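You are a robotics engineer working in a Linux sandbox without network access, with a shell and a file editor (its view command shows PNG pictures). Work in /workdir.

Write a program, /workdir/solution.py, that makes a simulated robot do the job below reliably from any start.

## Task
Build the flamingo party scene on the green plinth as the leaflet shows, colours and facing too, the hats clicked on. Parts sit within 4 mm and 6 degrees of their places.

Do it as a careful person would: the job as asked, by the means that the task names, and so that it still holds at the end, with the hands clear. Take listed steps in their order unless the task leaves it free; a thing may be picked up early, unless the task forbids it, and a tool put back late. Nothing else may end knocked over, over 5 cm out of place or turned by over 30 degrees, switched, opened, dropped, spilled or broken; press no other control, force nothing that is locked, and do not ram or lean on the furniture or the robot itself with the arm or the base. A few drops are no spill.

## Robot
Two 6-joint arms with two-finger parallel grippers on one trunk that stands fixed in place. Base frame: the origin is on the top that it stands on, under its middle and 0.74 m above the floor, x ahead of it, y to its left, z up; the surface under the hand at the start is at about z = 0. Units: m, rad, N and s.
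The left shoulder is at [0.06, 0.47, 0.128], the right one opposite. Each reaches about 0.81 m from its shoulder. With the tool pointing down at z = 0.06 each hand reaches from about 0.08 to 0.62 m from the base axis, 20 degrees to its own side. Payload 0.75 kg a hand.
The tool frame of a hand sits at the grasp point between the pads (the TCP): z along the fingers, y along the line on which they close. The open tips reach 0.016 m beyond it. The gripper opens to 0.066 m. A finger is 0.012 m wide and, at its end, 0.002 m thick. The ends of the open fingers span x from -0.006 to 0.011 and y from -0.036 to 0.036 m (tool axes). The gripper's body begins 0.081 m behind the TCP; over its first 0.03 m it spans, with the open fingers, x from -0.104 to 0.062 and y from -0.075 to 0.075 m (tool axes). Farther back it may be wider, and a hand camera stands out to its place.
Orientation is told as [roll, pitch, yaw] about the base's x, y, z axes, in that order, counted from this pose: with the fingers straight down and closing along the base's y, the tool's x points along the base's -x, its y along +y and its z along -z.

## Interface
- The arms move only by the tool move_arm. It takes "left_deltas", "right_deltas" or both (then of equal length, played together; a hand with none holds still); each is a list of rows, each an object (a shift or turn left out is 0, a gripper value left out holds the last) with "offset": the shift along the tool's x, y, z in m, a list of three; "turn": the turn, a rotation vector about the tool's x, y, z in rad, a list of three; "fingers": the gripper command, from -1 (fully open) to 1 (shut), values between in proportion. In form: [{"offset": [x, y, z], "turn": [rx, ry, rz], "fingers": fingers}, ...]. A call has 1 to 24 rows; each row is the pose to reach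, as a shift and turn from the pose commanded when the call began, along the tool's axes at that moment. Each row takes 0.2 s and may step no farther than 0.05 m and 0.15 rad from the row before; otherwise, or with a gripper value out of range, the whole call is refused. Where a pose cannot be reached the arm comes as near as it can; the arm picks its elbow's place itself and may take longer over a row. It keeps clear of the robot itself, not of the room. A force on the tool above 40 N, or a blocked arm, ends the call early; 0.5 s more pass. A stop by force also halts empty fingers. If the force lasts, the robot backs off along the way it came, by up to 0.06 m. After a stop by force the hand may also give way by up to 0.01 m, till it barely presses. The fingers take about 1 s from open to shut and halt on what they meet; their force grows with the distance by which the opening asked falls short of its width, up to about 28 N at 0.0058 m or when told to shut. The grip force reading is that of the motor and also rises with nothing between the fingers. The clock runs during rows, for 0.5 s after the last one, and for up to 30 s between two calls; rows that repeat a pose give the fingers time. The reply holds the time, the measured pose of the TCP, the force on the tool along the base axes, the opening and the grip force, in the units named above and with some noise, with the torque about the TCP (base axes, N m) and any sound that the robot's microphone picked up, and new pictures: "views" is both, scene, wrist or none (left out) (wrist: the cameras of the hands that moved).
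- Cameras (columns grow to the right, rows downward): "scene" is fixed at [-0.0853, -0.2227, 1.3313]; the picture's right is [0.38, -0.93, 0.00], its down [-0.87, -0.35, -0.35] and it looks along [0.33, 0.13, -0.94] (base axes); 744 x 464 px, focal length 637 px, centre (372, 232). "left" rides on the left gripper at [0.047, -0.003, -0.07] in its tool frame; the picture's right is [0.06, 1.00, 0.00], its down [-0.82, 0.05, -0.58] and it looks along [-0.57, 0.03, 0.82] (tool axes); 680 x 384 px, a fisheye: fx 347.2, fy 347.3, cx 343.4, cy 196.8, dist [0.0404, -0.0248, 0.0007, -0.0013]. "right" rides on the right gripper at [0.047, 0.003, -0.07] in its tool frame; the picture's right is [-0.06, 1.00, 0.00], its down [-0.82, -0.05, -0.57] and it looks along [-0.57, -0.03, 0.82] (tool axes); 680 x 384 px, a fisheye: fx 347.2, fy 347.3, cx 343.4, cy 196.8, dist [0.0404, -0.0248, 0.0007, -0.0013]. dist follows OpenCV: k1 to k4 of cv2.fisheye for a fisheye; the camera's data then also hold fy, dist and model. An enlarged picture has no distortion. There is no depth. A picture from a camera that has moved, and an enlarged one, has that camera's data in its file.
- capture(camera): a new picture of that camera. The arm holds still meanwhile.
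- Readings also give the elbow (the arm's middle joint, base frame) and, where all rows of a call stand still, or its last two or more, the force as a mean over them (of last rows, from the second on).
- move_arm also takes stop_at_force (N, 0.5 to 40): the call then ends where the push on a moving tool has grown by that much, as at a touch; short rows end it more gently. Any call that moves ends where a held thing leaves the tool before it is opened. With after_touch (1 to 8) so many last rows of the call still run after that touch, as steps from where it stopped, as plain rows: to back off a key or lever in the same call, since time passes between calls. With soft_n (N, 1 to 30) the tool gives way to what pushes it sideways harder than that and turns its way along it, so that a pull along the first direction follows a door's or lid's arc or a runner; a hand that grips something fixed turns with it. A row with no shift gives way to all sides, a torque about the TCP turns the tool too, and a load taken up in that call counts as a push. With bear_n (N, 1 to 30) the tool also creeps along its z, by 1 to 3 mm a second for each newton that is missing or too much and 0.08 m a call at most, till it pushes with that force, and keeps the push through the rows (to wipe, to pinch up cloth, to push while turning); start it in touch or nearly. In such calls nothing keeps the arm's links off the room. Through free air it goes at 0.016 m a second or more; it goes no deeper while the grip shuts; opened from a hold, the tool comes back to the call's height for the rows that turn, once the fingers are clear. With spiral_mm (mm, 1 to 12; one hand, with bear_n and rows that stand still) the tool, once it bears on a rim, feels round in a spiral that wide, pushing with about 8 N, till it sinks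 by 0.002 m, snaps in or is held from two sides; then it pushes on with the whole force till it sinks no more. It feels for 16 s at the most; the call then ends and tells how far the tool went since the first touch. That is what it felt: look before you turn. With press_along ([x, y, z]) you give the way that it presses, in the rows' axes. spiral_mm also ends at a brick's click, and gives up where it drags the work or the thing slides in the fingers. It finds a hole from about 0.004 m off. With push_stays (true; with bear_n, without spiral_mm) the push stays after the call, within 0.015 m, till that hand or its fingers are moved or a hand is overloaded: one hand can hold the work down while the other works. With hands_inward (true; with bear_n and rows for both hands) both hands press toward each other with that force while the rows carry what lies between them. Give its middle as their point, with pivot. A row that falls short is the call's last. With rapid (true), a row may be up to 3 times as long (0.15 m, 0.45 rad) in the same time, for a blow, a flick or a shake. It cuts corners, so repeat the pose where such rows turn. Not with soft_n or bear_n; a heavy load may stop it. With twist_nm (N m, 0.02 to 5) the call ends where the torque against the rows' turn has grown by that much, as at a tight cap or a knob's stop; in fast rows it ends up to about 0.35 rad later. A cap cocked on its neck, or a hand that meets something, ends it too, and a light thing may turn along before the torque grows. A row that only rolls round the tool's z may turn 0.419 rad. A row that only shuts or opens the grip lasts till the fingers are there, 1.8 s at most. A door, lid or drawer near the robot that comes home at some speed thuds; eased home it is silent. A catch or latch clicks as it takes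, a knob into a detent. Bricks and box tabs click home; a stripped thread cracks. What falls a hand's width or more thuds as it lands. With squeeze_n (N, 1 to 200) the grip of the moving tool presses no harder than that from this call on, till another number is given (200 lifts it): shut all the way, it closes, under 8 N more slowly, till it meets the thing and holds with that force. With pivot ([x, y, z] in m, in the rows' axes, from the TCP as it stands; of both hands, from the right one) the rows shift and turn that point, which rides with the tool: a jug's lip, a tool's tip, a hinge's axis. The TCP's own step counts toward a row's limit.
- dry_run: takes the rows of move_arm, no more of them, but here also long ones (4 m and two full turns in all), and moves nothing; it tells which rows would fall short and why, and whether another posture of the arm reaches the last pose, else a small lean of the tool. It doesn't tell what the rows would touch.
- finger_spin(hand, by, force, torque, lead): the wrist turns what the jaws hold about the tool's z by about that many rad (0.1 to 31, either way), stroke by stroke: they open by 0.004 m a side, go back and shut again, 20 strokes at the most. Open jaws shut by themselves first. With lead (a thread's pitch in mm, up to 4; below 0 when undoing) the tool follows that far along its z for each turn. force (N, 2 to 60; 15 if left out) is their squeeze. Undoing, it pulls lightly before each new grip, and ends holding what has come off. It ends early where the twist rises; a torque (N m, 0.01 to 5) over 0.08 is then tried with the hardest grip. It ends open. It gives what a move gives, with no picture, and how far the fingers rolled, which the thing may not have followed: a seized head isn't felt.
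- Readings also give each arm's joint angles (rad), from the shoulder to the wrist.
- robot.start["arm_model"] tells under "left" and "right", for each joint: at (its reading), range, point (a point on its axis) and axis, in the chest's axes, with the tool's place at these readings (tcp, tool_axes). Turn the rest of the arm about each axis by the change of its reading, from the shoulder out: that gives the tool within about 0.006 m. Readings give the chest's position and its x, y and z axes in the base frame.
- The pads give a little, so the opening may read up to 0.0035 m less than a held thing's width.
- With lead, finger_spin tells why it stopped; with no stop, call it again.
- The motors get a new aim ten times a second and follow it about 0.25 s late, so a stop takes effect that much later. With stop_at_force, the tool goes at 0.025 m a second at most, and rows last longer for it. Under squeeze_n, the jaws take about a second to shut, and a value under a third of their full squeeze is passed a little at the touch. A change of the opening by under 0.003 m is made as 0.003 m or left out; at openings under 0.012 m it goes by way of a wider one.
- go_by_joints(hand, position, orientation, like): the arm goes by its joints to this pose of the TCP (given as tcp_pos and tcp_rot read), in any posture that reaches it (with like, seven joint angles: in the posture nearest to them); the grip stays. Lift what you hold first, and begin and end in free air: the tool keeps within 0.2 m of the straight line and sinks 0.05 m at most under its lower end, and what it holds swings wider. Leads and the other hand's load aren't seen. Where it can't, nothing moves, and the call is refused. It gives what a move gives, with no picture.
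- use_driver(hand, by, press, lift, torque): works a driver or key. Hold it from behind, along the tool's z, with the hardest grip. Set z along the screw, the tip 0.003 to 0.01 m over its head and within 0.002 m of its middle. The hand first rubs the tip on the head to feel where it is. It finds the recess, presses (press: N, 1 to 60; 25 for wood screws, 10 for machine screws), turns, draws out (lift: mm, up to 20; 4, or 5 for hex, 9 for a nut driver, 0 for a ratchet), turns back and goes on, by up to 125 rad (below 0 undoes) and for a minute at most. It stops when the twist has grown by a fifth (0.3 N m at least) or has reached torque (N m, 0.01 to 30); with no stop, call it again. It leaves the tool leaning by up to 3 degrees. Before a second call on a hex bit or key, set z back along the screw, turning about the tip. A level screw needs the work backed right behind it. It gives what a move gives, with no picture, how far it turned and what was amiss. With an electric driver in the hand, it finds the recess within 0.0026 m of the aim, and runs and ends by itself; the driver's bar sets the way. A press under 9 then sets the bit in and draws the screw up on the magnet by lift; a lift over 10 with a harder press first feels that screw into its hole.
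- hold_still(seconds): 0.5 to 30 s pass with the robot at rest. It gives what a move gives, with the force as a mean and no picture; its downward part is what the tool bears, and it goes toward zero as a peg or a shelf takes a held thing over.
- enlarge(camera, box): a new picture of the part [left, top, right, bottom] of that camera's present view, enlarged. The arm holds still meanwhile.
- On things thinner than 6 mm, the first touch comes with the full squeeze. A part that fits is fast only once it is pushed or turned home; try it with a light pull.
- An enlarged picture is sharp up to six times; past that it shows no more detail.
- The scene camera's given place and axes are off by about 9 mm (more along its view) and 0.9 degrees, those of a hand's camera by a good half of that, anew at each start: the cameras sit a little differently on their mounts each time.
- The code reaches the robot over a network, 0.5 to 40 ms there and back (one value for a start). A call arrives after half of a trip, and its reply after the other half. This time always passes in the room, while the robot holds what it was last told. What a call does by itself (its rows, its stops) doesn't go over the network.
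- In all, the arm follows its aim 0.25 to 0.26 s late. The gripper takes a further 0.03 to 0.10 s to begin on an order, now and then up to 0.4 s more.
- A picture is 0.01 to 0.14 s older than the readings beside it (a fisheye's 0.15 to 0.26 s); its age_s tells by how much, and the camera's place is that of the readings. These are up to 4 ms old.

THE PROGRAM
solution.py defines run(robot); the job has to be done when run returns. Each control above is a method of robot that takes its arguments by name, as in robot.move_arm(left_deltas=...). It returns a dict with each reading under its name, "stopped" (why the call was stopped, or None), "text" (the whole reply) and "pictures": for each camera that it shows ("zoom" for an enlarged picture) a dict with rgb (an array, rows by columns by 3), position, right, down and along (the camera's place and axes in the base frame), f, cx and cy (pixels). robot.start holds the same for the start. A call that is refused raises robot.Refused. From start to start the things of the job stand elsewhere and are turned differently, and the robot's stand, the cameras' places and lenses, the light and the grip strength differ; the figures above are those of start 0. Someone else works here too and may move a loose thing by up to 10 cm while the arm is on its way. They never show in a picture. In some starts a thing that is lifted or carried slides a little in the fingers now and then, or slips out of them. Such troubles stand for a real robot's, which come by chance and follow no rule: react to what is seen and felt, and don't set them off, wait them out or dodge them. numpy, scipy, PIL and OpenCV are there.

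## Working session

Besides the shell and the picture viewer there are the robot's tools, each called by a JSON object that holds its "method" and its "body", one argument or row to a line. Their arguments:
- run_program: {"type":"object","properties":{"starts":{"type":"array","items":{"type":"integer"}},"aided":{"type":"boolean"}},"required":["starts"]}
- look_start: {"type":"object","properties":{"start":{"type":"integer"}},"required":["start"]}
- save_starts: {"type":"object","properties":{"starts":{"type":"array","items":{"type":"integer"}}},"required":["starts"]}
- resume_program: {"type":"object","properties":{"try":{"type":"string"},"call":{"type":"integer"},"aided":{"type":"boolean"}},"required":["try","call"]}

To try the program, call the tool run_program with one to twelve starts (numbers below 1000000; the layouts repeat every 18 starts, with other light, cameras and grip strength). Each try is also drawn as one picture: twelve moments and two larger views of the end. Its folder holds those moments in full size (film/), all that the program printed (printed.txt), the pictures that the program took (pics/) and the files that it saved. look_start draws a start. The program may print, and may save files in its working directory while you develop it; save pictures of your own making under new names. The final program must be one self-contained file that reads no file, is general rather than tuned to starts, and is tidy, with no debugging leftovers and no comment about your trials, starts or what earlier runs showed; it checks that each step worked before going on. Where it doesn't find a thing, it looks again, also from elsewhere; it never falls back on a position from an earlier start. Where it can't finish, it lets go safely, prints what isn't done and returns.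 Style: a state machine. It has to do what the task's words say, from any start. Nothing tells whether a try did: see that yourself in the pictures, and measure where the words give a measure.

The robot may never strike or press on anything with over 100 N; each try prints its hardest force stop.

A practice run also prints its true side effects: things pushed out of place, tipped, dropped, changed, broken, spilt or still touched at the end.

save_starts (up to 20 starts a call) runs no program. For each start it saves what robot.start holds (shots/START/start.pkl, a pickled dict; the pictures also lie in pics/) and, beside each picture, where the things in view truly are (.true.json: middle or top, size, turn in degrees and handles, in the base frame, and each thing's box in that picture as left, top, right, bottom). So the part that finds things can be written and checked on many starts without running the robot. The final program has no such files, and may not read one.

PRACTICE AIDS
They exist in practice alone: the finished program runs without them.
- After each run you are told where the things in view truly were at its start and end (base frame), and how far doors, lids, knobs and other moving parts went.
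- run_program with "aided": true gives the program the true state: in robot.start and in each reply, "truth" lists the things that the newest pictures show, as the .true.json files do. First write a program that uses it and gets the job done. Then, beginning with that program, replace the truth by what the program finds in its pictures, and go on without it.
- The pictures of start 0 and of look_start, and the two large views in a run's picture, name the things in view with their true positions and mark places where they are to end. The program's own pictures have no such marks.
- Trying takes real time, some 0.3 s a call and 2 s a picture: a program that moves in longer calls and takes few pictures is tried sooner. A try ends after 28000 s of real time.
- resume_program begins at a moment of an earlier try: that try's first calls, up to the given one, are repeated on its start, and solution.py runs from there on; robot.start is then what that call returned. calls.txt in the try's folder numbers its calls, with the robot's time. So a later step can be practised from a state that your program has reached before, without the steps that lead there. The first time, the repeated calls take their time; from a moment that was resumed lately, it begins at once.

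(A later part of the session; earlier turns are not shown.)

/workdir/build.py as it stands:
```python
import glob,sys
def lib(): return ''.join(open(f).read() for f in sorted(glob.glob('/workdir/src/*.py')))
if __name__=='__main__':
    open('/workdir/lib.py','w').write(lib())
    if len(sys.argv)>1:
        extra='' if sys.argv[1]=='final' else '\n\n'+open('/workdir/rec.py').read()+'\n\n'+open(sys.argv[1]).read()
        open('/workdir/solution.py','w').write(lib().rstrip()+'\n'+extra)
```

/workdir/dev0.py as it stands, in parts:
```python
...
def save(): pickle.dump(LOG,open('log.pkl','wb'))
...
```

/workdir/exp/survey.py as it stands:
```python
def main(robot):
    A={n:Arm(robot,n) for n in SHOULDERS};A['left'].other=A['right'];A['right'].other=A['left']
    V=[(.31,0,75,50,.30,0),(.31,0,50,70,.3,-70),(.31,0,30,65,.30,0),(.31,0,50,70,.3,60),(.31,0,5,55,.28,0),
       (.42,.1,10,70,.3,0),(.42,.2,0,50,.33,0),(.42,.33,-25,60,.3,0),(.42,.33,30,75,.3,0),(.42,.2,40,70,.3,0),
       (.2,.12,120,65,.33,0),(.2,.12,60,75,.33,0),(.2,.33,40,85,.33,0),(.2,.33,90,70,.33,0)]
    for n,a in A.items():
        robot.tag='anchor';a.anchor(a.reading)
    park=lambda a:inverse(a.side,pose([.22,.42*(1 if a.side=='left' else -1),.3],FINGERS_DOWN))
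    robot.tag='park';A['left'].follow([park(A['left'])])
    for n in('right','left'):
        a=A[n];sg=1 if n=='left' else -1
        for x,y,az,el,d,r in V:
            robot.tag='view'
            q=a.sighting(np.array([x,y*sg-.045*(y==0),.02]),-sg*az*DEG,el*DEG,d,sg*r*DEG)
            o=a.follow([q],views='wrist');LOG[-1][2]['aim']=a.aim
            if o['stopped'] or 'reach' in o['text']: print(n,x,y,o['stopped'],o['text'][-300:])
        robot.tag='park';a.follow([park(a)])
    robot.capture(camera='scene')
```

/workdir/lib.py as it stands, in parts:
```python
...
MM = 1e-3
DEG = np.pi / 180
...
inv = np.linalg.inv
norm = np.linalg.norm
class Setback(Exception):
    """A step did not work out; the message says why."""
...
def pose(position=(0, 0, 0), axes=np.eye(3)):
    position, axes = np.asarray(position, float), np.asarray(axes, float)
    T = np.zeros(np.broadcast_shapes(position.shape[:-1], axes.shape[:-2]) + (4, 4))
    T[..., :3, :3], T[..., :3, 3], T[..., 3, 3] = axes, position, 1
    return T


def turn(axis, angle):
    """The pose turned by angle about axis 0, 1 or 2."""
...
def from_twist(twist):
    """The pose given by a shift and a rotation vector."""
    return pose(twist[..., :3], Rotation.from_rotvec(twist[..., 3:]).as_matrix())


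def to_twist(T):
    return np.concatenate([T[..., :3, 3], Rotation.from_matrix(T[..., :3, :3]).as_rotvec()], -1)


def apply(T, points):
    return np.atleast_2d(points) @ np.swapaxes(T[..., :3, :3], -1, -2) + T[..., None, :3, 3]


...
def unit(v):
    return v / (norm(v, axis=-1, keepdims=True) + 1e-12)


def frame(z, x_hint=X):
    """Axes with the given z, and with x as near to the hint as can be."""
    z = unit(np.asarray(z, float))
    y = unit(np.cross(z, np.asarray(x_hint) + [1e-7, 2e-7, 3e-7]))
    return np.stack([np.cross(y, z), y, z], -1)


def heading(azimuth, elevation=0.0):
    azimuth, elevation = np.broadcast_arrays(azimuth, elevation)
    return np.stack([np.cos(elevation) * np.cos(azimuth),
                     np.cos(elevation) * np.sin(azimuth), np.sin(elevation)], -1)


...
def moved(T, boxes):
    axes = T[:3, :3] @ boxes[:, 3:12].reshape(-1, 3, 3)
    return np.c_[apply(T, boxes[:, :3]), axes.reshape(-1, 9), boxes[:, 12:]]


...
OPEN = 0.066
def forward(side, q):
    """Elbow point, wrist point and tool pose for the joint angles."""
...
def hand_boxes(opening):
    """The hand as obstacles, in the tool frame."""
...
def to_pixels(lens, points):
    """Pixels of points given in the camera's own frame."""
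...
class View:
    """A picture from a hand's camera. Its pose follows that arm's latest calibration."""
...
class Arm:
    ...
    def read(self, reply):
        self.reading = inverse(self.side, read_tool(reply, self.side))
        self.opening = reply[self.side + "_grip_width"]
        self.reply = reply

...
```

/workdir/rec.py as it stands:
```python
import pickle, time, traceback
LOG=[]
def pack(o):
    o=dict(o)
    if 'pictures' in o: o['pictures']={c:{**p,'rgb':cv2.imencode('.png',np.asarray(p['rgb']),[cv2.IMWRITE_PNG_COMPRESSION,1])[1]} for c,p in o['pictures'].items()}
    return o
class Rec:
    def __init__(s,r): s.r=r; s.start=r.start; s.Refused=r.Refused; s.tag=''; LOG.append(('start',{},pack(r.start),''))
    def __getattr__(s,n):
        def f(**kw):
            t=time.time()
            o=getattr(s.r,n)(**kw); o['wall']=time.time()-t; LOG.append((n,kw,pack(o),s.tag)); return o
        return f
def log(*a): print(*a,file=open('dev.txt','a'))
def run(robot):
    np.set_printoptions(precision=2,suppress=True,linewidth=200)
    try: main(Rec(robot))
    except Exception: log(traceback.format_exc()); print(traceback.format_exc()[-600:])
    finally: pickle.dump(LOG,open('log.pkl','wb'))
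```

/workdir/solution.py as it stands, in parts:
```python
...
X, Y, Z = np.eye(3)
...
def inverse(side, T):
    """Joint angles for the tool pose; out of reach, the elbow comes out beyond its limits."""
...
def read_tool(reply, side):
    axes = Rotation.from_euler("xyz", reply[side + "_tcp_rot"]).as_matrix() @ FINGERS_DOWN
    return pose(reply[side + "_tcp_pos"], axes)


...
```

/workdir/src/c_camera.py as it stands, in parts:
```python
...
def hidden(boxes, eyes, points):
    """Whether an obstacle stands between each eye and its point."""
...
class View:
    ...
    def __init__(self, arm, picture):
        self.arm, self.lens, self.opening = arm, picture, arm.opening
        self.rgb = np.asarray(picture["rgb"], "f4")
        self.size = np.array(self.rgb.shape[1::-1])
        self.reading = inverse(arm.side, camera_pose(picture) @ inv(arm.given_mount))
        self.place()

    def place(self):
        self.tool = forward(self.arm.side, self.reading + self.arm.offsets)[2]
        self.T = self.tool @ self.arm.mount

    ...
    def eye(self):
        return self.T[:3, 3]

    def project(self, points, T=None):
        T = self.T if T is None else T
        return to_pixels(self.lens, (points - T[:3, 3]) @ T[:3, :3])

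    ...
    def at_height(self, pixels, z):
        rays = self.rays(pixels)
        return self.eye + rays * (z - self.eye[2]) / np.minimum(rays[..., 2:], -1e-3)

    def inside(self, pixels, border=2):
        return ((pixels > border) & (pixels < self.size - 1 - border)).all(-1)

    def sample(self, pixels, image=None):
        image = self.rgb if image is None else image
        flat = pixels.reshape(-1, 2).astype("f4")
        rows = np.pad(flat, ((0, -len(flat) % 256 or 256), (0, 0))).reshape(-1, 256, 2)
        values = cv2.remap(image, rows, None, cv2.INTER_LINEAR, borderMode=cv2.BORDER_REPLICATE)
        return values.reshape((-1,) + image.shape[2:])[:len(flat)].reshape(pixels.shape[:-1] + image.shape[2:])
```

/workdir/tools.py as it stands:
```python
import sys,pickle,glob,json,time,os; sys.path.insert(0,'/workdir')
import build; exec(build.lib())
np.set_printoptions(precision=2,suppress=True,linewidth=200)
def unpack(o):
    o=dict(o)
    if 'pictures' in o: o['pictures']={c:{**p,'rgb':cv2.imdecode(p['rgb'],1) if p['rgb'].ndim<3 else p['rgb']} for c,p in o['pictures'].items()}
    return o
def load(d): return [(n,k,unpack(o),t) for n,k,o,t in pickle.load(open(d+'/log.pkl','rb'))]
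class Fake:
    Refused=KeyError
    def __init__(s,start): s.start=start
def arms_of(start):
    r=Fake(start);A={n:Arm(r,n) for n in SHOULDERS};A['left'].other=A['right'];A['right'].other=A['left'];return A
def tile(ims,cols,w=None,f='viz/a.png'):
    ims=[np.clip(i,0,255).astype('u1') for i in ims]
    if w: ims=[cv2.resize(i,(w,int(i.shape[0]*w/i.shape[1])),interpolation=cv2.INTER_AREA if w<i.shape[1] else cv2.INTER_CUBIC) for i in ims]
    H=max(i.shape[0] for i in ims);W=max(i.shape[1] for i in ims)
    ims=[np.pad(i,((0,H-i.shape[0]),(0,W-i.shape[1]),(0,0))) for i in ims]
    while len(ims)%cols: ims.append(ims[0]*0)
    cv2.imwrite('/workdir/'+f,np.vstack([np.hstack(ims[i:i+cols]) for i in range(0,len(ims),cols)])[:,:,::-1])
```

{"method": "run_program", "body": {
  "starts": [15,16,17],
  "aided": true
}}

```text
start 15: the program ran to its end; ended at 79 s after 34 calls; force stops 0; side effects: none; picture: runs/014_start15/film.png
truly, at the start (base frame, m): flamingo figure middle [0.427, 0.23, 0.067], turned -90.0 degrees; flamingo figure middle [0.427, 0.15, 0.061], turned -90.0 degrees; balloon bunch middle [0.377, 0.23, 0.03], turned -90.0 degrees; balloon bunch middle [0.377, 0.15, 0.03], turned -90.0 degrees; balloon bunch middle [0.327, 0.19, 0.03], turned -90.0 degrees; backdrop middle [0.477, 0.19, 0.091], turned -90.0 degrees; tall balloon middle [0.426, -0.346, 0.065], turned -90.0 degrees; tall balloon middle [0.468, -0.224, 0.065], turned -90.0 degrees; short balloon middle [0.382, -0.305, 0.045], turned -90.0 degrees; short balloon middle [0.302, -0.252, 0.013], turned -15.0 degrees; tall balloon middle [0.466, -0.304, 0.065], turned -90.0 degrees; tall balloon middle [0.427, -0.264, 0.065], turned -90.0 degrees; short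 balloon middle [0.495, -0.174, 0.013], turned 16.0 degrees; short balloon middle [0.386, -0.167, 0.013], turned -55.0 degrees; toy present middle [0.214, -0.4, 0.014], turned -102.0 degrees; toy present middle [0.113, -0.17, 0.014], turned -135.0 degrees
truly, at the end (base frame, m): flamingo figure middle [0.427, 0.23, 0.067], turned -90.0 degrees; flamingo figure middle [0.427, 0.15, 0.061], turned -90.0 degrees; balloon bunch middle [0.377, 0.23, 0.03], turned -90.0 degrees; balloon bunch middle [0.377, 0.15, 0.03], turned -90.0 degrees; balloon bunch middle [0.327, 0.19, 0.03], turned -90.0 degrees; backdrop middle [0.477, 0.19, 0.091], turned -90.0 degrees; tall balloon middle [0.426, -0.346, 0.065], turned -90.0 degrees; tall balloon middle [0.468, -0.224, 0.065], turned -90.0 degrees; short balloon middle [0.382, -0.305, 0.045], turned -90.0 degrees; short balloon middle [0.302, -0.252, 0.013], turned -15.0 degrees; tall balloon middle [0.466, -0.304, 0.065], turned -90.0 degrees; tall balloon middle [0.427, -0.264, 0.065], turned -90.0 degrees; short balloon middle [0.495, -0.174, 0.013], turned 16.0 degrees; short balloon middle [0.386, -0.167, 0.013], turned -55.0 degrees; toy present middle [0.214, -0.4, 0.014], turned -102.0 degrees; toy present middle [0.113, -0.17, 0.014], turned -135.0 degrees

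start 16: the program ran to its end; ended at 79 s after 34 calls; force stops 0; side effects: none; picture: runs/014_start16/film.png
truly, at the start (base frame, m): flamingo figure middle [0.377, 0.23, 0.067], turned -90.0 degrees; flamingo figure middle [0.377, 0.15, 0.061], turned -90.0 degrees; balloon bunch middle [0.327, 0.23, 0.03], turned -90.0 degrees; balloon bunch middle [0.327, 0.15, 0.03], turned -90.0 degrees; balloon bunch middle [0.277, 0.19, 0.03], turned -90.0 degrees; backdrop middle [0.427, 0.19, 0.091], turned -90.0 degrees; tall balloon middle [0.377, -0.346, 0.065], turned -90.0 degrees; tall balloon middle [0.417, -0.224, 0.065], turned -90.0 degrees; short balloon middle [0.459, -0.391, 0.007], turned 160.0 degrees; short balloon middle [0.31, -0.308, 0.029], turned 162.0 degrees; tall balloon middle [0.416, -0.304, 0.065], turned -90.0 degrees; tall balloon middle [0.378, -0.264, 0.065], turned -90.0 degrees; short balloon middle [0.393, -0.191, 0.013], turned -44.0 degrees; short balloon middle [0.404, -0.138, 0.013], turned 146.0 degrees; toy present middle [0.232, -0.303, 0.02], turned 158.0 degrees; toy present middle [0.178, -0.227, 0.02], turned 115.0 degrees
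truly, at the end (base frame, m): flamingo figure middle [0.377, 0.23, 0.067], turned -90.0 degrees; flamingo figure middle [0.377, 0.15, 0.061], turned -90.0 degrees; balloon bunch middle [0.327, 0.23, 0.03], turned -90.0 degrees; balloon bunch middle [0.327, 0.15, 0.03], turned -90.0 degrees; balloon bunch middle [0.277, 0.19, 0.03], turned -90.0 degrees; backdrop middle [0.427, 0.19, 0.091], turned -90.0 degrees; tall balloon middle [0.377, -0.346, 0.065], turned -90.0 degrees; tall balloon middle [0.417, -0.224, 0.065], turned -90.0 degrees; short balloon middle [0.459, -0.391, 0.007], turned 160.0 degrees; short balloon middle [0.31, -0.308, 0.029], turned 162.0 degrees; tall balloon middle [0.416, -0.304, 0.065], turned -90.0 degrees; tall balloon middle [0.378, -0.264, 0.065], turned -90.0 degrees; short balloon middle [0.393, -0.191, 0.013], turned -44.0 degrees; short balloon middle [0.404, -0.138, 0.013], turned 146.0 degrees; toy present middle [0.232, -0.303, 0.02], turned 158.0 degrees; toy present middle [0.178, -0.227, 0.02], turned 115.0 degrees

start 17: the program ran to its end; ended at 80 s after 34 calls; force stops 0; side effects: none; picture: runs/014_start17/film.png
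truly, at the start (base frame, m): flamingo figure middle [0.427, 0.23, 0.067], turned -90.0 degrees; flamingo figure middle [0.427, 0.15, 0.061], turned -90.0 degrees; balloon bunch middle [0.377, 0.23, 0.03], turned -90.0 degrees; balloon bunch middle [0.377, 0.15, 0.03], turned -90.0 degrees; balloon bunch middle [0.327, 0.19, 0.03], turned -90.0 degrees; backdrop middle [0.477, 0.19, 0.091], turned -90.0 degrees; tall balloon middle [0.426, -0.346, 0.065], turned -90.0 degrees; tall balloon middle [0.468, -0.224, 0.065], turned -90.0 degrees; short balloon middle [0.351, -0.383, 0.009], turned -71.0 degrees; short balloon middle [0.306, -0.283, 0.013], turned 170.0 degrees; tall balloon middle [0.466, -0.304, 0.065], turned -90.0 degrees; tall balloon middle [0.427, -0.264, 0.065], turned -90.0 degrees; short balloon middle [0.458, 0.03, 0.013], turned -55.0 degrees; short balloon middle [0.382, -0.225, 0.045], turned -90.0 degrees; toy present middle [0.297, -0.402, 0.014], turned -49.0 degrees; toy present middle [0.145, -0.176, 0.014], turned -111.0 degrees
truly, at the end (base frame, m): flamingo figure middle [0.427, 0.23, 0.067], turned -90.0 degrees; flamingo figure middle [0.427, 0.15, 0.061], turned -90.0 degrees; balloon bunch middle [0.377, 0.23, 0.03], turned -90.0 degrees; balloon bunch middle [0.377, 0.15, 0.03], turned -90.0 degrees; balloon bunch middle [0.327, 0.19, 0.03], turned -90.0 degrees; backdrop middle [0.477, 0.19, 0.091], turned -90.0 degrees; tall balloon middle [0.426, -0.346, 0.065], turned -90.0 degrees; tall balloon middle [0.468, -0.224, 0.065], turned -90.0 degrees; short balloon middle [0.351, -0.383, 0.009], turned -71.0 degrees; short balloon middle [0.306, -0.283, 0.013], turned 170.0 degrees; tall balloon middle [0.466, -0.304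, 0.065], turned -90.0 degrees; tall balloon middle [0.427, -0.264, 0.065], turned -90.0 degrees; short balloon middle [0.458, 0.03, 0.013], turned -55.0 degrees; short balloon middle [0.382, -0.225, 0.045], turned -90.0 degrees; toy present middle [0.297, -0.402, 0.014], turned -49.0 degrees; toy present middle [0.145, -0.176, 0.014], turned -111.0 degrees
```

```bash
cd /workdir
cat >> tools.py <<'EOF'
def sdir(i): return '/workdir/runs/%s_start%d'%('012' if i<3 else '013' if i<15 else '014',i)
EOF
cat > t.py <<'EOF'
from tools import *
rows=[]
for i in range(18):
    L=pickle.load(open(sdir(i)+'/log.pkl','rb'));prev={}
    for n,k,o,t in L:
        if t!='view':continue
        s='left' if 'left_deltas' in k else 'right'
        q=inverse(s,read_tool(o,s))
        if s in prev: rows.append(np.r_[i,s=='left',o['aim'],o['aim']-prev[s],o['aim']-q])
        prev[s]=o['aim']
R=np.array(rows);np.save('/tmp/fr.npy',R)
import matplotlib; matplotlib.use('Agg'); import matplotlib.pyplot as plt
f,ax=plt.subplots(2,3,figsize=(15,8))
for j in range(6):
    a=ax.flat[j];a.scatter(R[:,8+j]+np.random.randn(len(R))*.003,R[:,14+j]*1000,c=R[:,0]*2+R[:,1],s=6,cmap='tab20');a.set_title(str(j));a.grid()
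plt.tight_layout();plt.savefig('viz/a.png',dpi=80)
EOF
python3 t.py
```

```text
Traceback (most recent call last):
  File "/workdir/t.py", line 12, in <module>
    import matplotlib; matplotlib.use('Agg'); import matplotlib.pyplot as plt
    ^^^^^^^^^^^^^^^^^
ModuleNotFoundError: No module named 'matplotlib'
```

```bash
cd /workdir && cat > t.py <<'EOF'
from tools import *
R=np.load('/tmp/fr.npy')
np.set_printoptions(precision=1)
print('lag mrad: per joint  centre/halfwidth/sd, for start, arm')
for i in range(0,18,2):
  for s in (0,1):
    r=R[(R[:,0]==i)&(R[:,1]==s)];out=''
    for j in range(6):
        d=r[:,8+j];e=r[:,14+j]*1000;k=abs(d)>.08
        A=np.c_[np.ones(k.sum()),np.sign(d[k])];c=np.linalg.lstsq(A,e[k],rcond=None)[0]
        out+=' | %5.1f %5.1f %4.1f'%(c[0],c[1],(e[k]-A@c).std())
    print('%2d %d'%(i,s),out)
r=R[R[:,1]==0].reshape(18,13,-1)
for k in range(13): print(r[0,k,2:8].round(1),np.round(r[0,k,8:14]*100).astype(int),r[:,k,14:].mean(0)*1000,r[:,k,14:].std(0)*1000)
EOF
python3 t.py
```

```text
lag mrad: per joint  centre/halfwidth/sd, for start, arm
 0 0  |   0.7   3.4  1.6 | -12.2  10.8  3.8 |  -8.8   6.5  4.7 |  -2.4   3.0  2.1 |   0.4   3.3  4.3 |   0.5   3.4  2.5
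 0 1  |   0.5   3.4  1.8 | -16.3  12.2  6.5 |  -6.0   6.9  3.7 |  -0.4   3.0  2.3 |   0.4   2.7  2.6 |   0.2   3.1  2.7
 2 0  |   0.7   3.3  2.3 | -14.0  11.6  4.8 |  -5.0   7.1  2.9 |  -1.7   3.3  1.3 |   0.3   2.8  3.1 |   0.8   2.5  2.8
 2 1  |   0.1   3.2  2.7 | -15.9  10.5  7.1 |  -6.1   3.8  4.2 |   0.7   2.8  2.0 |   0.7   1.4  4.0 |   0.6   3.1  2.7
 4 0  |  -0.3   1.5  2.2 | -12.4  11.6  4.7 |  -8.4   9.2  2.9 |  -1.6   1.7  1.9 |  -0.1   5.5  1.5 |  -1.2   3.1  3.5
 4 1  |   2.1   3.5  4.8 | -14.4  11.9  8.8 |  -6.3   6.9  5.5 |   0.9   2.7  2.6 |   0.2   2.0  4.7 |   2.4   2.7  5.3
 6 0  |  -0.1   3.1  1.2 | -13.5  11.2  3.4 |  -6.3   8.0  2.4 |  -0.8   3.3  3.2 |   0.8   2.5  1.8 |  -0.6   2.0  1.6
 6 1  |   1.5   3.4  2.1 | -15.2  15.8  7.0 |  -8.9   9.3  3.7 |  -0.0   4.0  1.9 |   1.0   5.3  3.3 |   1.4   3.7  2.1
 8 0  |   1.6   1.6  2.6 | -13.3  11.7  4.8 |  -6.9   8.9  3.4 |  -1.3   3.6  2.1 |   1.1   4.4  3.3 |   0.4   2.4  3.9
 8 1  |  -0.2   3.6  3.0 | -14.0  12.1  7.7 |  -8.8   5.4  6.5 |   0.3   2.9  2.6 |   2.9   3.2  4.4 |  -1.6   5.6  3.0
10 0  |  -0.5   2.9  1.6 | -14.6  11.9  5.1 |  -4.5   7.5  5.5 |  -1.7   2.8  2.4 |  -1.0   3.6  4.1 |  -0.8   4.8  2.0
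10 1  |   1.0   3.5  1.5 | -16.0  12.4  7.2 |  -5.8   8.5  1.8 |   1.4   3.4  1.2 |   0.3   3.8  1.9 |   1.4   3.3  1.8
12 0  |   2.6   3.3  4.5 | -14.0  10.6  7.0 |  -6.9   5.6  8.8 |  -2.5   4.2  3.1 |   0.7   5.2  4.6 |   2.7   5.7  4.6
12 1  |  -0.1   3.3  2.8 | -13.2  10.1  5.7 |  -9.2   8.2  5.9 |   0.7   1.8  2.4 |  -0.4   4.5  3.4 |  -0.4   4.0  3.4
14 0  |   0.1   2.0  2.3 | -13.1  11.6  4.3 |  -7.0   8.3  2.2 |  -1.3   2.1  2.0 |  -0.7   3.7  2.3 |   0.7   1.7  2.7
14 1  |  -0.7   3.1  2.0 | -13.5  13.0  6.2 |  -9.6   8.8  3.8 |   2.4   4.0  2.9 |   1.9   4.7  3.0 |  -0.5   3.8  2.6
16 0  |   0.9   1.6  2.3 | -12.5  11.4  4.5 |  -7.7   5.9  2.2 |  -1.5   2.6  2.3 |  -0.3   3.6  3.3 |   1.0   3.6  3.1
16 1  |   0.5   2.9  1.7 | -14.2  11.0  6.8 |  -8.0   5.1  3.2 |   1.3   2.5  2.4 |   0.2   3.2  3.3 |  -0.0   2.9  2.3
[0.9 0.1 1.6 0.4 1.3 1. ] [ -1  21 -32  20  21 158] [ -1.9  -1.7 -14.3   4.8   2.    3.4] [1.2 1.4 2.1 2.7 2.7 2.7]
[ 1.1  0.2  1.3 -0.   1.6  0.6] [ 28  14 -23 -39  23 -48] [  2.9  -3.5 -13.3  -3.3   2.5  -3.6] [1.6 2.6 4.8 1.9 4.3 3.3]
[ 1.3  0.2  1.3 -0.3  1.6 -0.7] [  11    1    2  -30    1 -123] [ 2.6 -4.9 -2.3 -4.6  0.2 -2.7] [1.4 2.  3.1 2.2 2.1 2.8]
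[ 1.3  0.2  1.4 -0.2  1.4  1.2] [  6   2   6  11 -14 187] [ 2.8 -5.   0.7 -0.7 -4.1  5.1] [1.4 2.  2.5 1.9 2.5 3. ]
[0.9 0.4 1.  0.  1.8 0.6] [-46  20 -45  25  34 -57] [ -1.2  -3.5 -15.3   2.7   5.4  -1.4] [ 2.2  6.4 12.2  2.2  7.2  3.3]
[ 1.1 -0.2  1.8 -0.3  1.3  1.1] [ 20 -59  85 -31 -43  42] [  6.1 -30.8   1.4  -6.2  -2.4   6.6] [4.  3.  4.9 2.2 4.1 5.3]
[ 0.7 -0.1  1.8 -0.1  1.4  1.1] [-40   1  -3  16  10   0] [ -3.1 -16.6 -14.5   1.4   4.4   0.7] [3.1 4.2 3.9 2.5 4.3 3.2]
[ 0.4  0.   1.5 -0.   1.7 -0.2] [ -30   18  -26   13   26 -127] [ -2.   -1.  -14.2   1.4   4.9  -4.4] [1.9 2.1 3.4 2.1 2.4 2.8]
[ 0.6  0.1  1.4 -0.   1.6 -0.1] [ 27   9 -11   1  -7  10] [  2.2  -1.7 -13.4   2.5  -3.9   1.4] [2.9 2.3 4.5 1.4 3.1 2.8]
[ 0.9 -0.1  1.6  0.1  1.6 -1.2] [  30  -24   22    7   -2 -109] [  2.1 -30.9   1.5   2.2  -2.7  -3.7] [2.3 2.6 3.6 1.5 2.4 3.4]
[ 1.2 -0.   1.5  0.   1.8  0.1] [ 26  10 -15  -5  18 131] [  2.6  -1.6 -13.1  -1.2   3.4   3.6] [1.6 2.4 3.2 1.5 2.8 2.2]
[ 0.8 -0.4  1.8  0.   1.9  0. ] [-43 -34  35   1  17  -8] [ -3.5 -21.1   0.    1.    5.   -2.1] [4.1 3.7 5.1 1.4 3.3 4.2]
[ 0.5 -0.7  2.  -0.   1.8 -1.1] [ -27  -30   21   -3  -18 -115] [ -3.9 -15.2   1.1   0.4  -4.4  -4.3] [5.  2.2 2.8 1.5 2.8 5. ]
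```

```bash
cd /workdir && cat >> tools.py <<'EOF'
def survey(i):
    L=load(sdir(i));A=arms_of(L[0][2]);V=[];truth={}
    for n,k,o,t in L:
        if t=='view':
            for c,p in o['pictures'].items(): V.append(View(A[c],p))
        for th in o.get('truth',[]): truth[(th['name'],tuple(np.round(th['centre'],2)))]=th
    return A,V,list(truth.values())
EOF
cat > t.py <<'EOF'
from tools import *
ims=[]
for i in (0,5):
    A,V,_=survey(i)
    for s in A:
        m=np.max([v.rgb for v in V if v.arm.side==s],0)
        im=cv2.resize(m[90:250,170:530],None,fx=2.6,fy=2.6,interpolation=cv2.INTER_CUBIC)
        P=np.array([[x,sg*(33+t),z] for sg in(-1,1) for x,t,z in((5.5,0,16),(-4.5,0,16),(5.5,2,16),(14,16,-22),(-28,0,-22))])*MM
        for u in to_pixels(A[s].lens,apply(inv(A[s].mount),P)): cv2.circle(im,tuple(int(a) for a in (u-[170,90]+.5)*2.6),3,(255,0,0),-1)
        ims.append(im)
tile(ims,2)
EOF
python3 t.py
```

```text
(no output)
```

View /workdir/viz/a.png

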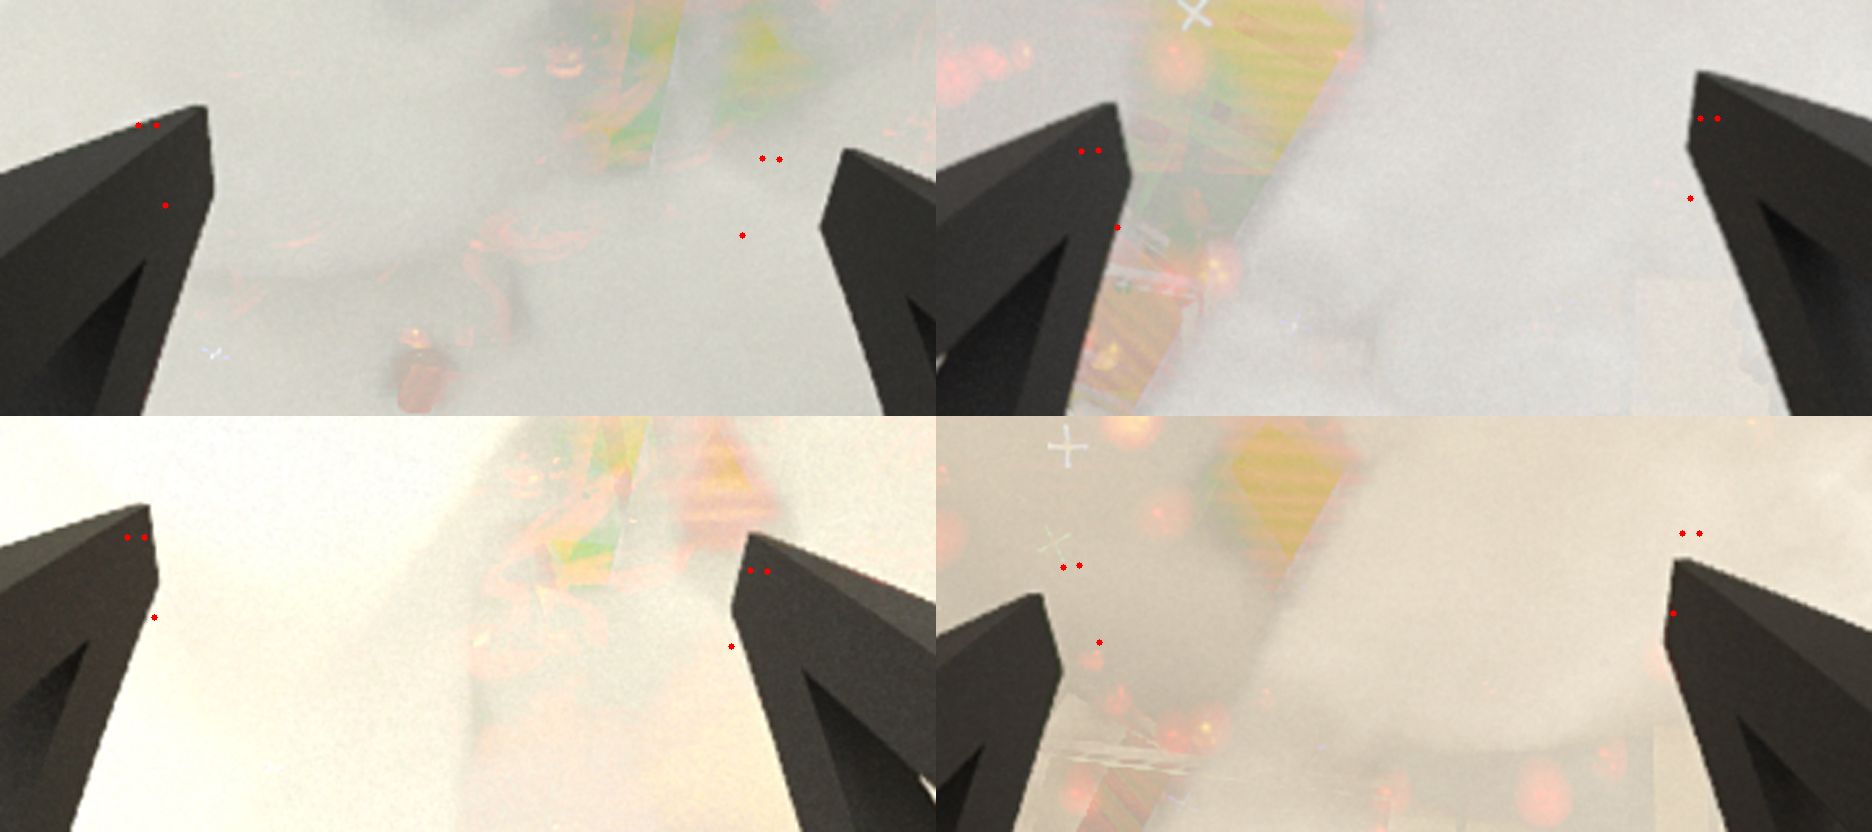

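```bash
cd /workdir && cat > src/e_plinth.py <<'EOF'
# --------------------------------------------- the plinth, and calibration on it
# Plinth frame: middle of its top, x to its back, y to the left as seen from its front.

PLINTH_HALF = np.array([62, 126]) * MM
PLINTH_TOP = 26 * MM
SLOTS = np.array([[-46, 62, 2.4, 15.5], [-46, -62, 2.4, 15.5], [-18, 0, 2.4, 15.5], [12, 36, 2.4, 15.5],
                  [12, -34, 2.4, 15.5], [46, 0, 2.4, 50.5], [-46, 17, 8.75, 8.75], [-46, -17, 8.75, 8.75]]) * MM
HOLES = np.array([[-26, 110], [-2, 82], [-2, -82], [-26, -110], [22, 112], [44, 85], [44, -85], [22, -112]]) * MM
HOLE_RADIUS = 2.9 * MM
# The corners at the open fingers' ends that a hand's own camera sees, in the tool frame.
FINGER_CORNERS = np.array([[5.5, -33, 16], [-4.5, -33, 16], [5.5, 33, 16], [-4.5, 33, 16]]) * MM


def plinth_rims():
    """Points on the rims of the plinth's top, with the directions that lead onto the top."""
    points, onto = [], []
    for x, y, *half in np.r_[SLOTS, [[0, 0, *PLINTH_HALF]]]:
        outer = half[0] == PLINTH_HALF[0]
        for k, sign in itertools.product((0, 1), (-1, 1)):
            count = 20 // (k + 1) if outer else int(np.clip(half[1 - k] / (2 * MM), 2, 16))
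            across, along = np.eye(3)[k] * sign, np.eye(3)[1 - k]
            for t in np.linspace(-1, 1, count + 2)[1:-1]:
                points.append([x, y, 0] + across * half[k] + along * t * half[1 - k])
                onto.append(-across if outer else across)
    for (x, y), outward in itertools.product(HOLES, heading(np.arange(12) * 30 * DEG)):
        points.append([x, y, 0] + HOLE_RADIUS * outward)
        onto.append(outward)
    return np.array(points), np.array(onto)


RIMS, ONTO_TOP = plinth_rims()


def is_green(rgb):
    return (rgb[..., 1] > 1.12 * rgb[..., 0]) & (rgb[..., 1] > 1.25 * rgb[..., 2]) & (rgb[..., 1] > 45)


def scan_lines(view, pixels, normals, reach):
    """The colours along each pixel's normal, at half-pixel steps."""
    steps = np.arange(-reach - 3, reach + 3.1, 0.5)
    along = normals[:, None, ::-1] * [1, -1]
    line = pixels[:, None] + steps[:, None] * normals[:, None]
    return steps, sum(view.sample(line + k * along) for k in (-0.7, 0, 0.7)) / 3


def strongest(steps, strength, score):
    """Where along each line the score peaks, to a fraction of a step, and that step's index."""
    i = np.argmax(score[:, 6:-6], 1) + 6
    a, b, c = (strength[np.arange(len(i)), i + k] for k in (-1, 0, 1))
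    return steps[i] + 0.5 * np.clip(0.5 * (a - c) / np.minimum(a - 2 * b + c, -1e-9), -1, 1), i, (b >= a) & (b >= c)


def image_normals(view, points, tangents, outward, T=None):
    pixels = view.project(points, T)
    normals = unit((view.project(points + 1e-4 * tangents, T) - pixels)[:, ::-1] * [1, -1])
    side = np.sum((view.project(points + 1e-4 * outward, T) - pixels) * normals, 1)
    return pixels, normals * np.where(side < 0, -1, 1)[:, None]


def find_rims(view, T, reach, usable):
    """The rims as seen by a camera at about T in the plinth frame."""
    points, onto = RIMS[usable], ONTO_TOP[usable]
    pixels, normals = image_normals(view, points, np.cross(onto, Z), onto, T)
    steps, colours = scan_lines(view, pixels, normals, reach)
    rise = 2 * ndimage.gaussian_filter1d(colours[..., 1], 1.5, axis=1, order=1)
    shift, i, peaked = strongest(steps, rise, rise * np.roll(is_green(colours), -4, 1))
    n = np.arange(len(i))
    good = peaked & (rise[n, i] > 6) & is_green(colours[n, i + 4]) & view.inside(pixels, reach + 3)
    return points[good], (pixels + shift[:, None] * normals)[good], normals[good]


def robust_fit(residuals, size, scale, prior=None, rounds=4):
    """Small parameters that null the residuals; also their information and the residuals left."""
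    x = np.zeros(size)
    prior = prior or (lambda v: v)
    for _ in range(rounds):
        r, p = residuals(x), prior(x)
        J = np.stack([residuals(x + d) - r for d in 1e-6 * np.eye(size)], 1) / 1e-6
        P = np.stack([prior(x + d) - p for d in 1e-6 * np.eye(size)], 1) / 1e-6
        weighted = J.T / (scale ** 2 + r ** 2)
        information = weighted @ J + P.T @ P
        x = x - np.linalg.solve(information, weighted @ r + P.T @ p)
    return x, information, residuals(x)


def fit_camera(view, T, reaches, usable, slack):
    """Refines the camera's pose T in the plinth frame; slack is how far off that may be."""
    guess = T
    for reach in reaches:
        points, pixels, normals = find_rims(view, T, reach, usable)
        x, information, left = robust_fit(
            lambda v: np.sum((view.project(points, T @ from_twist(v)) - pixels) * normals, 1), 6, reach / 5,
            lambda v: to_twist(inv(guess) @ T @ from_twist(v)) / slack)
        T = T @ from_twist(x)
    return T, information, int(np.sum(np.abs(left) < 0.7))


def top_map(view, T, half=(0.13, 0.19)):
    """The view redrawn in the plane z = 0 as seen from T, one pixel to a millimetre."""
    x, y = np.meshgrid(*(np.arange(-h, h, MM) for h in half), indexing="ij")
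    pixels = view.project(np.dstack([x, y, 0 * x]), T)
    return view.sample(pixels) * view.inside(pixels, 0)[..., None]


def match_openings(view, T):
    """Pairs the dark spots in the green with the plinth's openings: a score and a better T."""
    rgb = top_map(view, T)
    green = is_green(rgb)
    if green.sum() < 8000:
        return 0, T
    green &= rgb[..., 1] > 0.75 * np.median(rgb[green, 1])
    contours, tree = cv2.findContours(green.astype("u1"), cv2.RETR_CCOMP, cv2.CHAIN_APPROX_NONE)
    spots = np.array([c[:, 0, ::-1].mean(0) - np.array(green.shape) / 2 for c, links in zip(contours, tree[0])
                      if links[3] >= 0 and cv2.contourArea(c) > 15]).reshape(-1, 2)[:40] * MM
    if len(spots) < 6:
        return 0, T
    model = np.r_[SLOTS[:, :2], HOLES]
    turned = model @ turn(2, np.arange(-0.14, 0.15, 0.02))[:, :2, :2]
    offsets = spots[:, None] - turned[:, None]
    best, distances = 0, None
    for offset in offsets:
        trials = norm(offset - offset.reshape(-1, 1, 1, 2), axis=-1)
        scores = np.exp(-(trials.min(2) / (5 * MM)) ** 2).sum(1)
        if scores.max() > best:
            best, distances = scores.max(), trials[scores.argmax()]
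    paired = distances.min(1) < 9 * MM
    points = np.pad(model[distances.argmin(1)[paired]], ((0, 0), (0, 1)))
    pixels = view.project(np.pad(spots[paired], ((0, 0), (0, 1))), T)
    x = robust_fit(lambda v: (view.project(points, T @ from_twist(v)) - pixels).ravel(), 6, 2.0,
                   lambda v: v / 0.04, rounds=8)[0]
    return best, T @ from_twist(x)


def rough_plinth(views):
    """The plinth's pose from the green patches of its size; its front shows in its openings."""
    found = []
    for view in views:
        contours = cv2.findContours(is_green(view.rgb).astype("u1"), cv2.RETR_EXTERNAL, cv2.CHAIN_APPROX_NONE)[0]
        for contour in sorted(contours, key=len)[-3:]:
            outline = view.at_height(contour[:, 0], PLINTH_TOP)[:, :2].astype("f4")
            middle, size, angle = cv2.minAreaRect(outline)
            misfit = norm(np.sort(size) - 2 * PLINTH_HALF)
            found.append((misfit, middle, (angle + 90 * (size[0] > size[1])) * DEG, view))
    found = [f for f in sorted(found, key=lambda f: f[0])[:3] if f[0] < 0.05]
    if not found:
        raise Setback("the green plinth was not seen")
    guesses = [pose((*middle, PLINTH_TOP)) @ turn(2, angle + flip)
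               for _, middle, angle, _ in found for flip in (0, np.pi)]
    return max(guesses, key=lambda P: sum(match_openings(f[3], inv(P) @ f[3].T)[0] for f in found))


def finger_corners(views):
    """Pixels of FINGER_CORNERS: the fingers are what stays dark in all of one hand's views."""
    brightest = np.max([view.rgb.mean(2) for view in views], 0)
    large = cv2.resize(brightest.astype("f4"), None, fx=4, fy=4, interpolation=cv2.INTER_CUBIC)
    expected = to_pixels(views[0].lens, apply(inv(views[0].arm.mount), FINGER_CORNERS)).reshape(2, 2, 2)
    corners = []
    for (u, v), inward in zip((4 * expected.mean(1)).astype(int), (1, -1)):
        patch = large[v - 240:v + 240, u - 280:u + 280]
        labels = ndimage.label(patch < np.percentile(patch, [3, 60]).mean())[0]
        spots = np.argwhere(labels == np.bincount(labels[labels > 0]).argmax())[:, ::-1] + [u - 280, v - 240]
        for direction in ((0.7 * inward, -0.7), (inward, 0.07)):
            corners.append((spots[np.argsort(spots @ direction)[-6:]].mean(0) + 0.5) / 4 - 0.5)
    return np.array(corners)


def calibrate(arms, views):
    """Finds joint offsets, camera mounts and the plinth's pose that agree with all views."""
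    first = rough_plinth(views)
    corners = {arm: finger_corners([v for v in views if v.arm is arm]) for arm in arms}
    spread = np.r_[np.tile(np.repeat([0.03, 0.004, 0.008], [6, 3, 3]), 2), 0.05, 0.05, 0.0003, 0.002, 0.002, 0.2]
    sightings = []

    def adopt(x):
        for arm, own in zip(arms, x[:24].reshape(2, 12)):
            arm.offsets, arm.mount = own[:6], arm.given_mount @ from_twist(own[6:])
        return first @ from_twist(x[24:])

    def residuals(x):
        plinth = adopt(x)
        result = [x / spread]
        for arm in arms:
            result.append((to_pixels(arm.lens, apply(inv(arm.mount), FINGER_CORNERS)) - corners[arm]).ravel())
            own = [s for s in sightings if s[0].arm is arm]
            if own:
                cameras = forward(arm.side, [s[0].reading + arm.offsets for s in own])[2] @ arm.mount
                errors = to_twist(inv(plinth @ [s[1] for s in own]) @ cameras)
                result += [s[2] @ error for s, error in zip(own, errors)]
        return np.concatenate(result)

    x = np.zeros(30)
    for rough in (True, False):
        plinth, sightings = adopt(x), []
        for view in views:
            view.place()
            T = inv(plinth) @ view.T
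            score, T = match_openings(view, T) if rough else (np.inf, T)
            if score > 5:
                usable = ~hidden(moved(T @ inv(view.arm.mount), hand_boxes(OPEN + 0.0)), T[:3, 3], RIMS)
                T, information, count = fit_camera(view, T, (4, 3, 2), usable, 0.02)
                if count > 100:
                    doubt = inv(information) + np.diag(np.repeat([0.2 * MM, 0.0006], 3) ** 2)
                    sightings.append((view, T, inv(np.linalg.cholesky(doubt))))
        x = least_squares(residuals, x, loss="soft_l1", f_scale=2, x_scale=spread, max_nfev=25).x
    if min(sum(s[0].arm is arm for s in sightings) for arm in arms) < 4:
        raise Setback("the plinth was seen too seldom to calibrate on")
    plinth = adopt(x)
    for view in views:
        view.place()
    DBG.update(x=x, res=residuals(x), sightings=sightings, corners=corners)
    return plinth


DBG = {}
EOF
python3 - <<'EOF'
import re
p='/workdir/src/c_camera.py';s=open(p).read()
s=s.replace('self.rgb = np.asarray(picture["rgb"], "f4")','self.rgb = np.ascontiguousarray(picture["rgb"], "u1")')
s=s.replace('''        return values.reshape((-1,) + image.shape[2:])[:len(flat)].reshape(pixels.shape[:-1] + image.shape[2:])''','''        values = values.reshape((-1,) + image.shape[2:])[:len(flat)]
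        return values.reshape(pixels.shape[:-1] + image.shape[2:]).astype("f4")''')
open(p,'w').write(s)
EOF
cat > t.py <<'EOF'
from tools import *
np.set_printoptions(precision=1)
for i in range(18):
    A,V,_=survey(i);t=time.time()
    P=calibrate(list(A.values()),V);x=DBG['x'];r=DBG['res'];S=DBG['sightings']
    E=np.array([to_twist(P@T@inv(v.T)@pose(P[:3,3]))-np.r_[P[:3,3],0,0,0] for v,T,_ in S])
    print(i,'%.1fs'%(time.time()-t),len(S),to_twist(P)*1000,'rms %.2f'%r[30:].std(),'err at plinth',np.sqrt((E**2).mean(0))*1000,'tips',r[30:38],'\n     ',x[:12]*1000,x[12:24]*1000)
EOF
python3 t.py
```

```text
Traceback (most recent call last):
  File "/workdir/t.py", line 5, in <module>
    P=calibrate(list(A.values()),V);x=DBG['x'];r=DBG['res'];S=DBG['sightings']
  File "<string>", line 583, in calibrate
tools.Setback: the plinth was seen too seldom to calibrate on
```

```bash
cd /workdir && cat > t.py <<'EOF'
from tools import *
A,V,_=survey(0)
P=rough_plinth(V);print(to_twist(P))
ims=[]
for v in V:
    T=inv(P)@v.T;s,T2=match_openings(v,T)
    usable = ~hidden(moved(T2 @ inv(v.arm.mount), hand_boxes(OPEN)), T2[:3, 3], RIMS)
    T3,info,c=fit_camera(v,T2,(4,3,2),usable,.02)
    print(round(s,1),usable.sum(),c,to_twist(inv(T)@T2)*1000,to_twist(inv(T2)@T3)*1000)
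    im=v.rgb.copy()
    for u,k in zip(v.project(RIMS,T3),usable): cv2.circle(im,tuple(int(round(a)) for a in u),0,(255,0,0) if k else (0,0,255),-1)
    ims.append(im)
tile(ims[:4],2)
EOF
python3 t.py
```

```text
[ 0.31 -0.05  0.03  0.    0.   -0.03]
11.5 0 0 [  4.31   0.53  -7.03  -7.57 -12.19  -6.95] [ 0.  0. -0. -0. -0.  0.]
13.6 0 0 [ -5.02   0.64  -4.77 -23.21   3.42  12.76] [-0.  0.  0.  0. -0.  0.]
11.9 0 0 [ -0.54   1.17  -5.69 -14.03  -3.79   6.46] [ 0.  0.  0. -0.  0. -0.]
11.3 0 0 [ 1.4   5.52 -5.21  2.16 -7.84  9.59] [-0.  0.  0.  0.  0.  0.]
10.2 0 0 [  0.43   0.26  -6.66 -20.34  -3.68   3.1 ] [ 0. -0.  0. -0. -0. -0.]
6.5 0 0 [-3.82  1.76 -4.65 -4.52 -6.89  7.43] [ 0.  0.  0.  0.  0. -0.]
9.0 0 0 [ -2.25  -0.96  -9.77 -16.48  -4.04  -0.75] [ 0.  0.  0.  0.  0. -0.]
0 0 0 [ 0.  0.  0.  0. -0.  0.] [ 0.  0.  0.  0. -0.  0.]
5.7 0 0 [-1.44 -5.34 -7.4  -0.26 -2.27  6.91] [ 0.  0.  0. -0.  0. -0.]
7.6 0 0 [-0.7  -2.93 -7.61 -3.69 -6.23  4.7 ] [ 0. -0.  0.  0. -0.  0.]
6.6 0 0 [ 3.48  4.95 -3.21 -2.49 -5.27  4.97] [-0.  0.  0.  0.  0. -0.]
9.4 0 0 [  4.64   2.76  -4.37 -13.08  -6.12   8.83] [ 0.  0.  0. -0.  0. -0.]
11.1 0 0 [  5.68  -3.4   -6.2  -14.17  -2.31  11.35] [ 0. -0.  0. -0. -0.  0.]
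11.8 0 0 [10.67  4.29 -3.88 -1.76 -6.47  6.1 ] [ 0.  0.  0. -0.  0. -0.]
14.6 0 0 [ -1.3   -1.96   0.04  -1.52 -47.59 -11.18] [-0.  0.  0.  0.  0. -0.]
14.2 0 0 [ -5.2    1.47  -1.95  30.82 -13.72  32.14] [-0.  0.  0. -0. -0.  0.]
12.8 0 0 [ -1.16  -1.01  -1.02  24.12 -33.47  27.62] [-0.  0.  0.  0.  0. -0.]
10.5 0 0 [ -7.76  -7.5    0.05 -15.27 -39.26  15.25] [ 0.  0.  0. -0.  0.  0.]
10.2 0 0 [  1.48   2.66   3.06  33.96 -18.91  26.94] [-0. -0.  0.  0. -0.  0.]
10.1 0 0 [ -4.86   3.6   -0.97  23.84 -33.94  27.09] [ 0.  0.  0.  0. -0.  0.]
8.9 0 0 [ -2.82   2.31   6.31  29.94 -14.98  12.24] [ 0.  0.  0. -0.  0. -0.]
0 0 0 [ 0.  0.  0.  0. -0.  0.] [0. 0. 0. 0. 0. 0.]
3.2 0 0 [ -3.99   7.13 -11.46  -1.81 -29.57  12.39] [ 0. -0.  0.  0.  0. -0.]
0 0 0 [ 0.  0.  0. -0.  0.  0.] [ 0.  0.  0. -0. -0.  0.]
5.9 0 0 [-11.14  -1.62  -1.87 -19.08 -26.65  12.65] [ 0.  0.  0.  0. -0.  0.]
12.8 0 0 [ -0.19  -3.88  -1.24  15.32 -41.81  16.85] [-0.  0. -0.  0.  0. -0.]
0 0 0 [-0. -0.  0.  0.  0.  0.] [ 0.  0.  0.  0. -0.  0.]
7.1 0 0 [ -5.51   0.2    1.28 -22.14 -35.53  11.64] [ 0.  0.  0.  0.  0. -0.]
```

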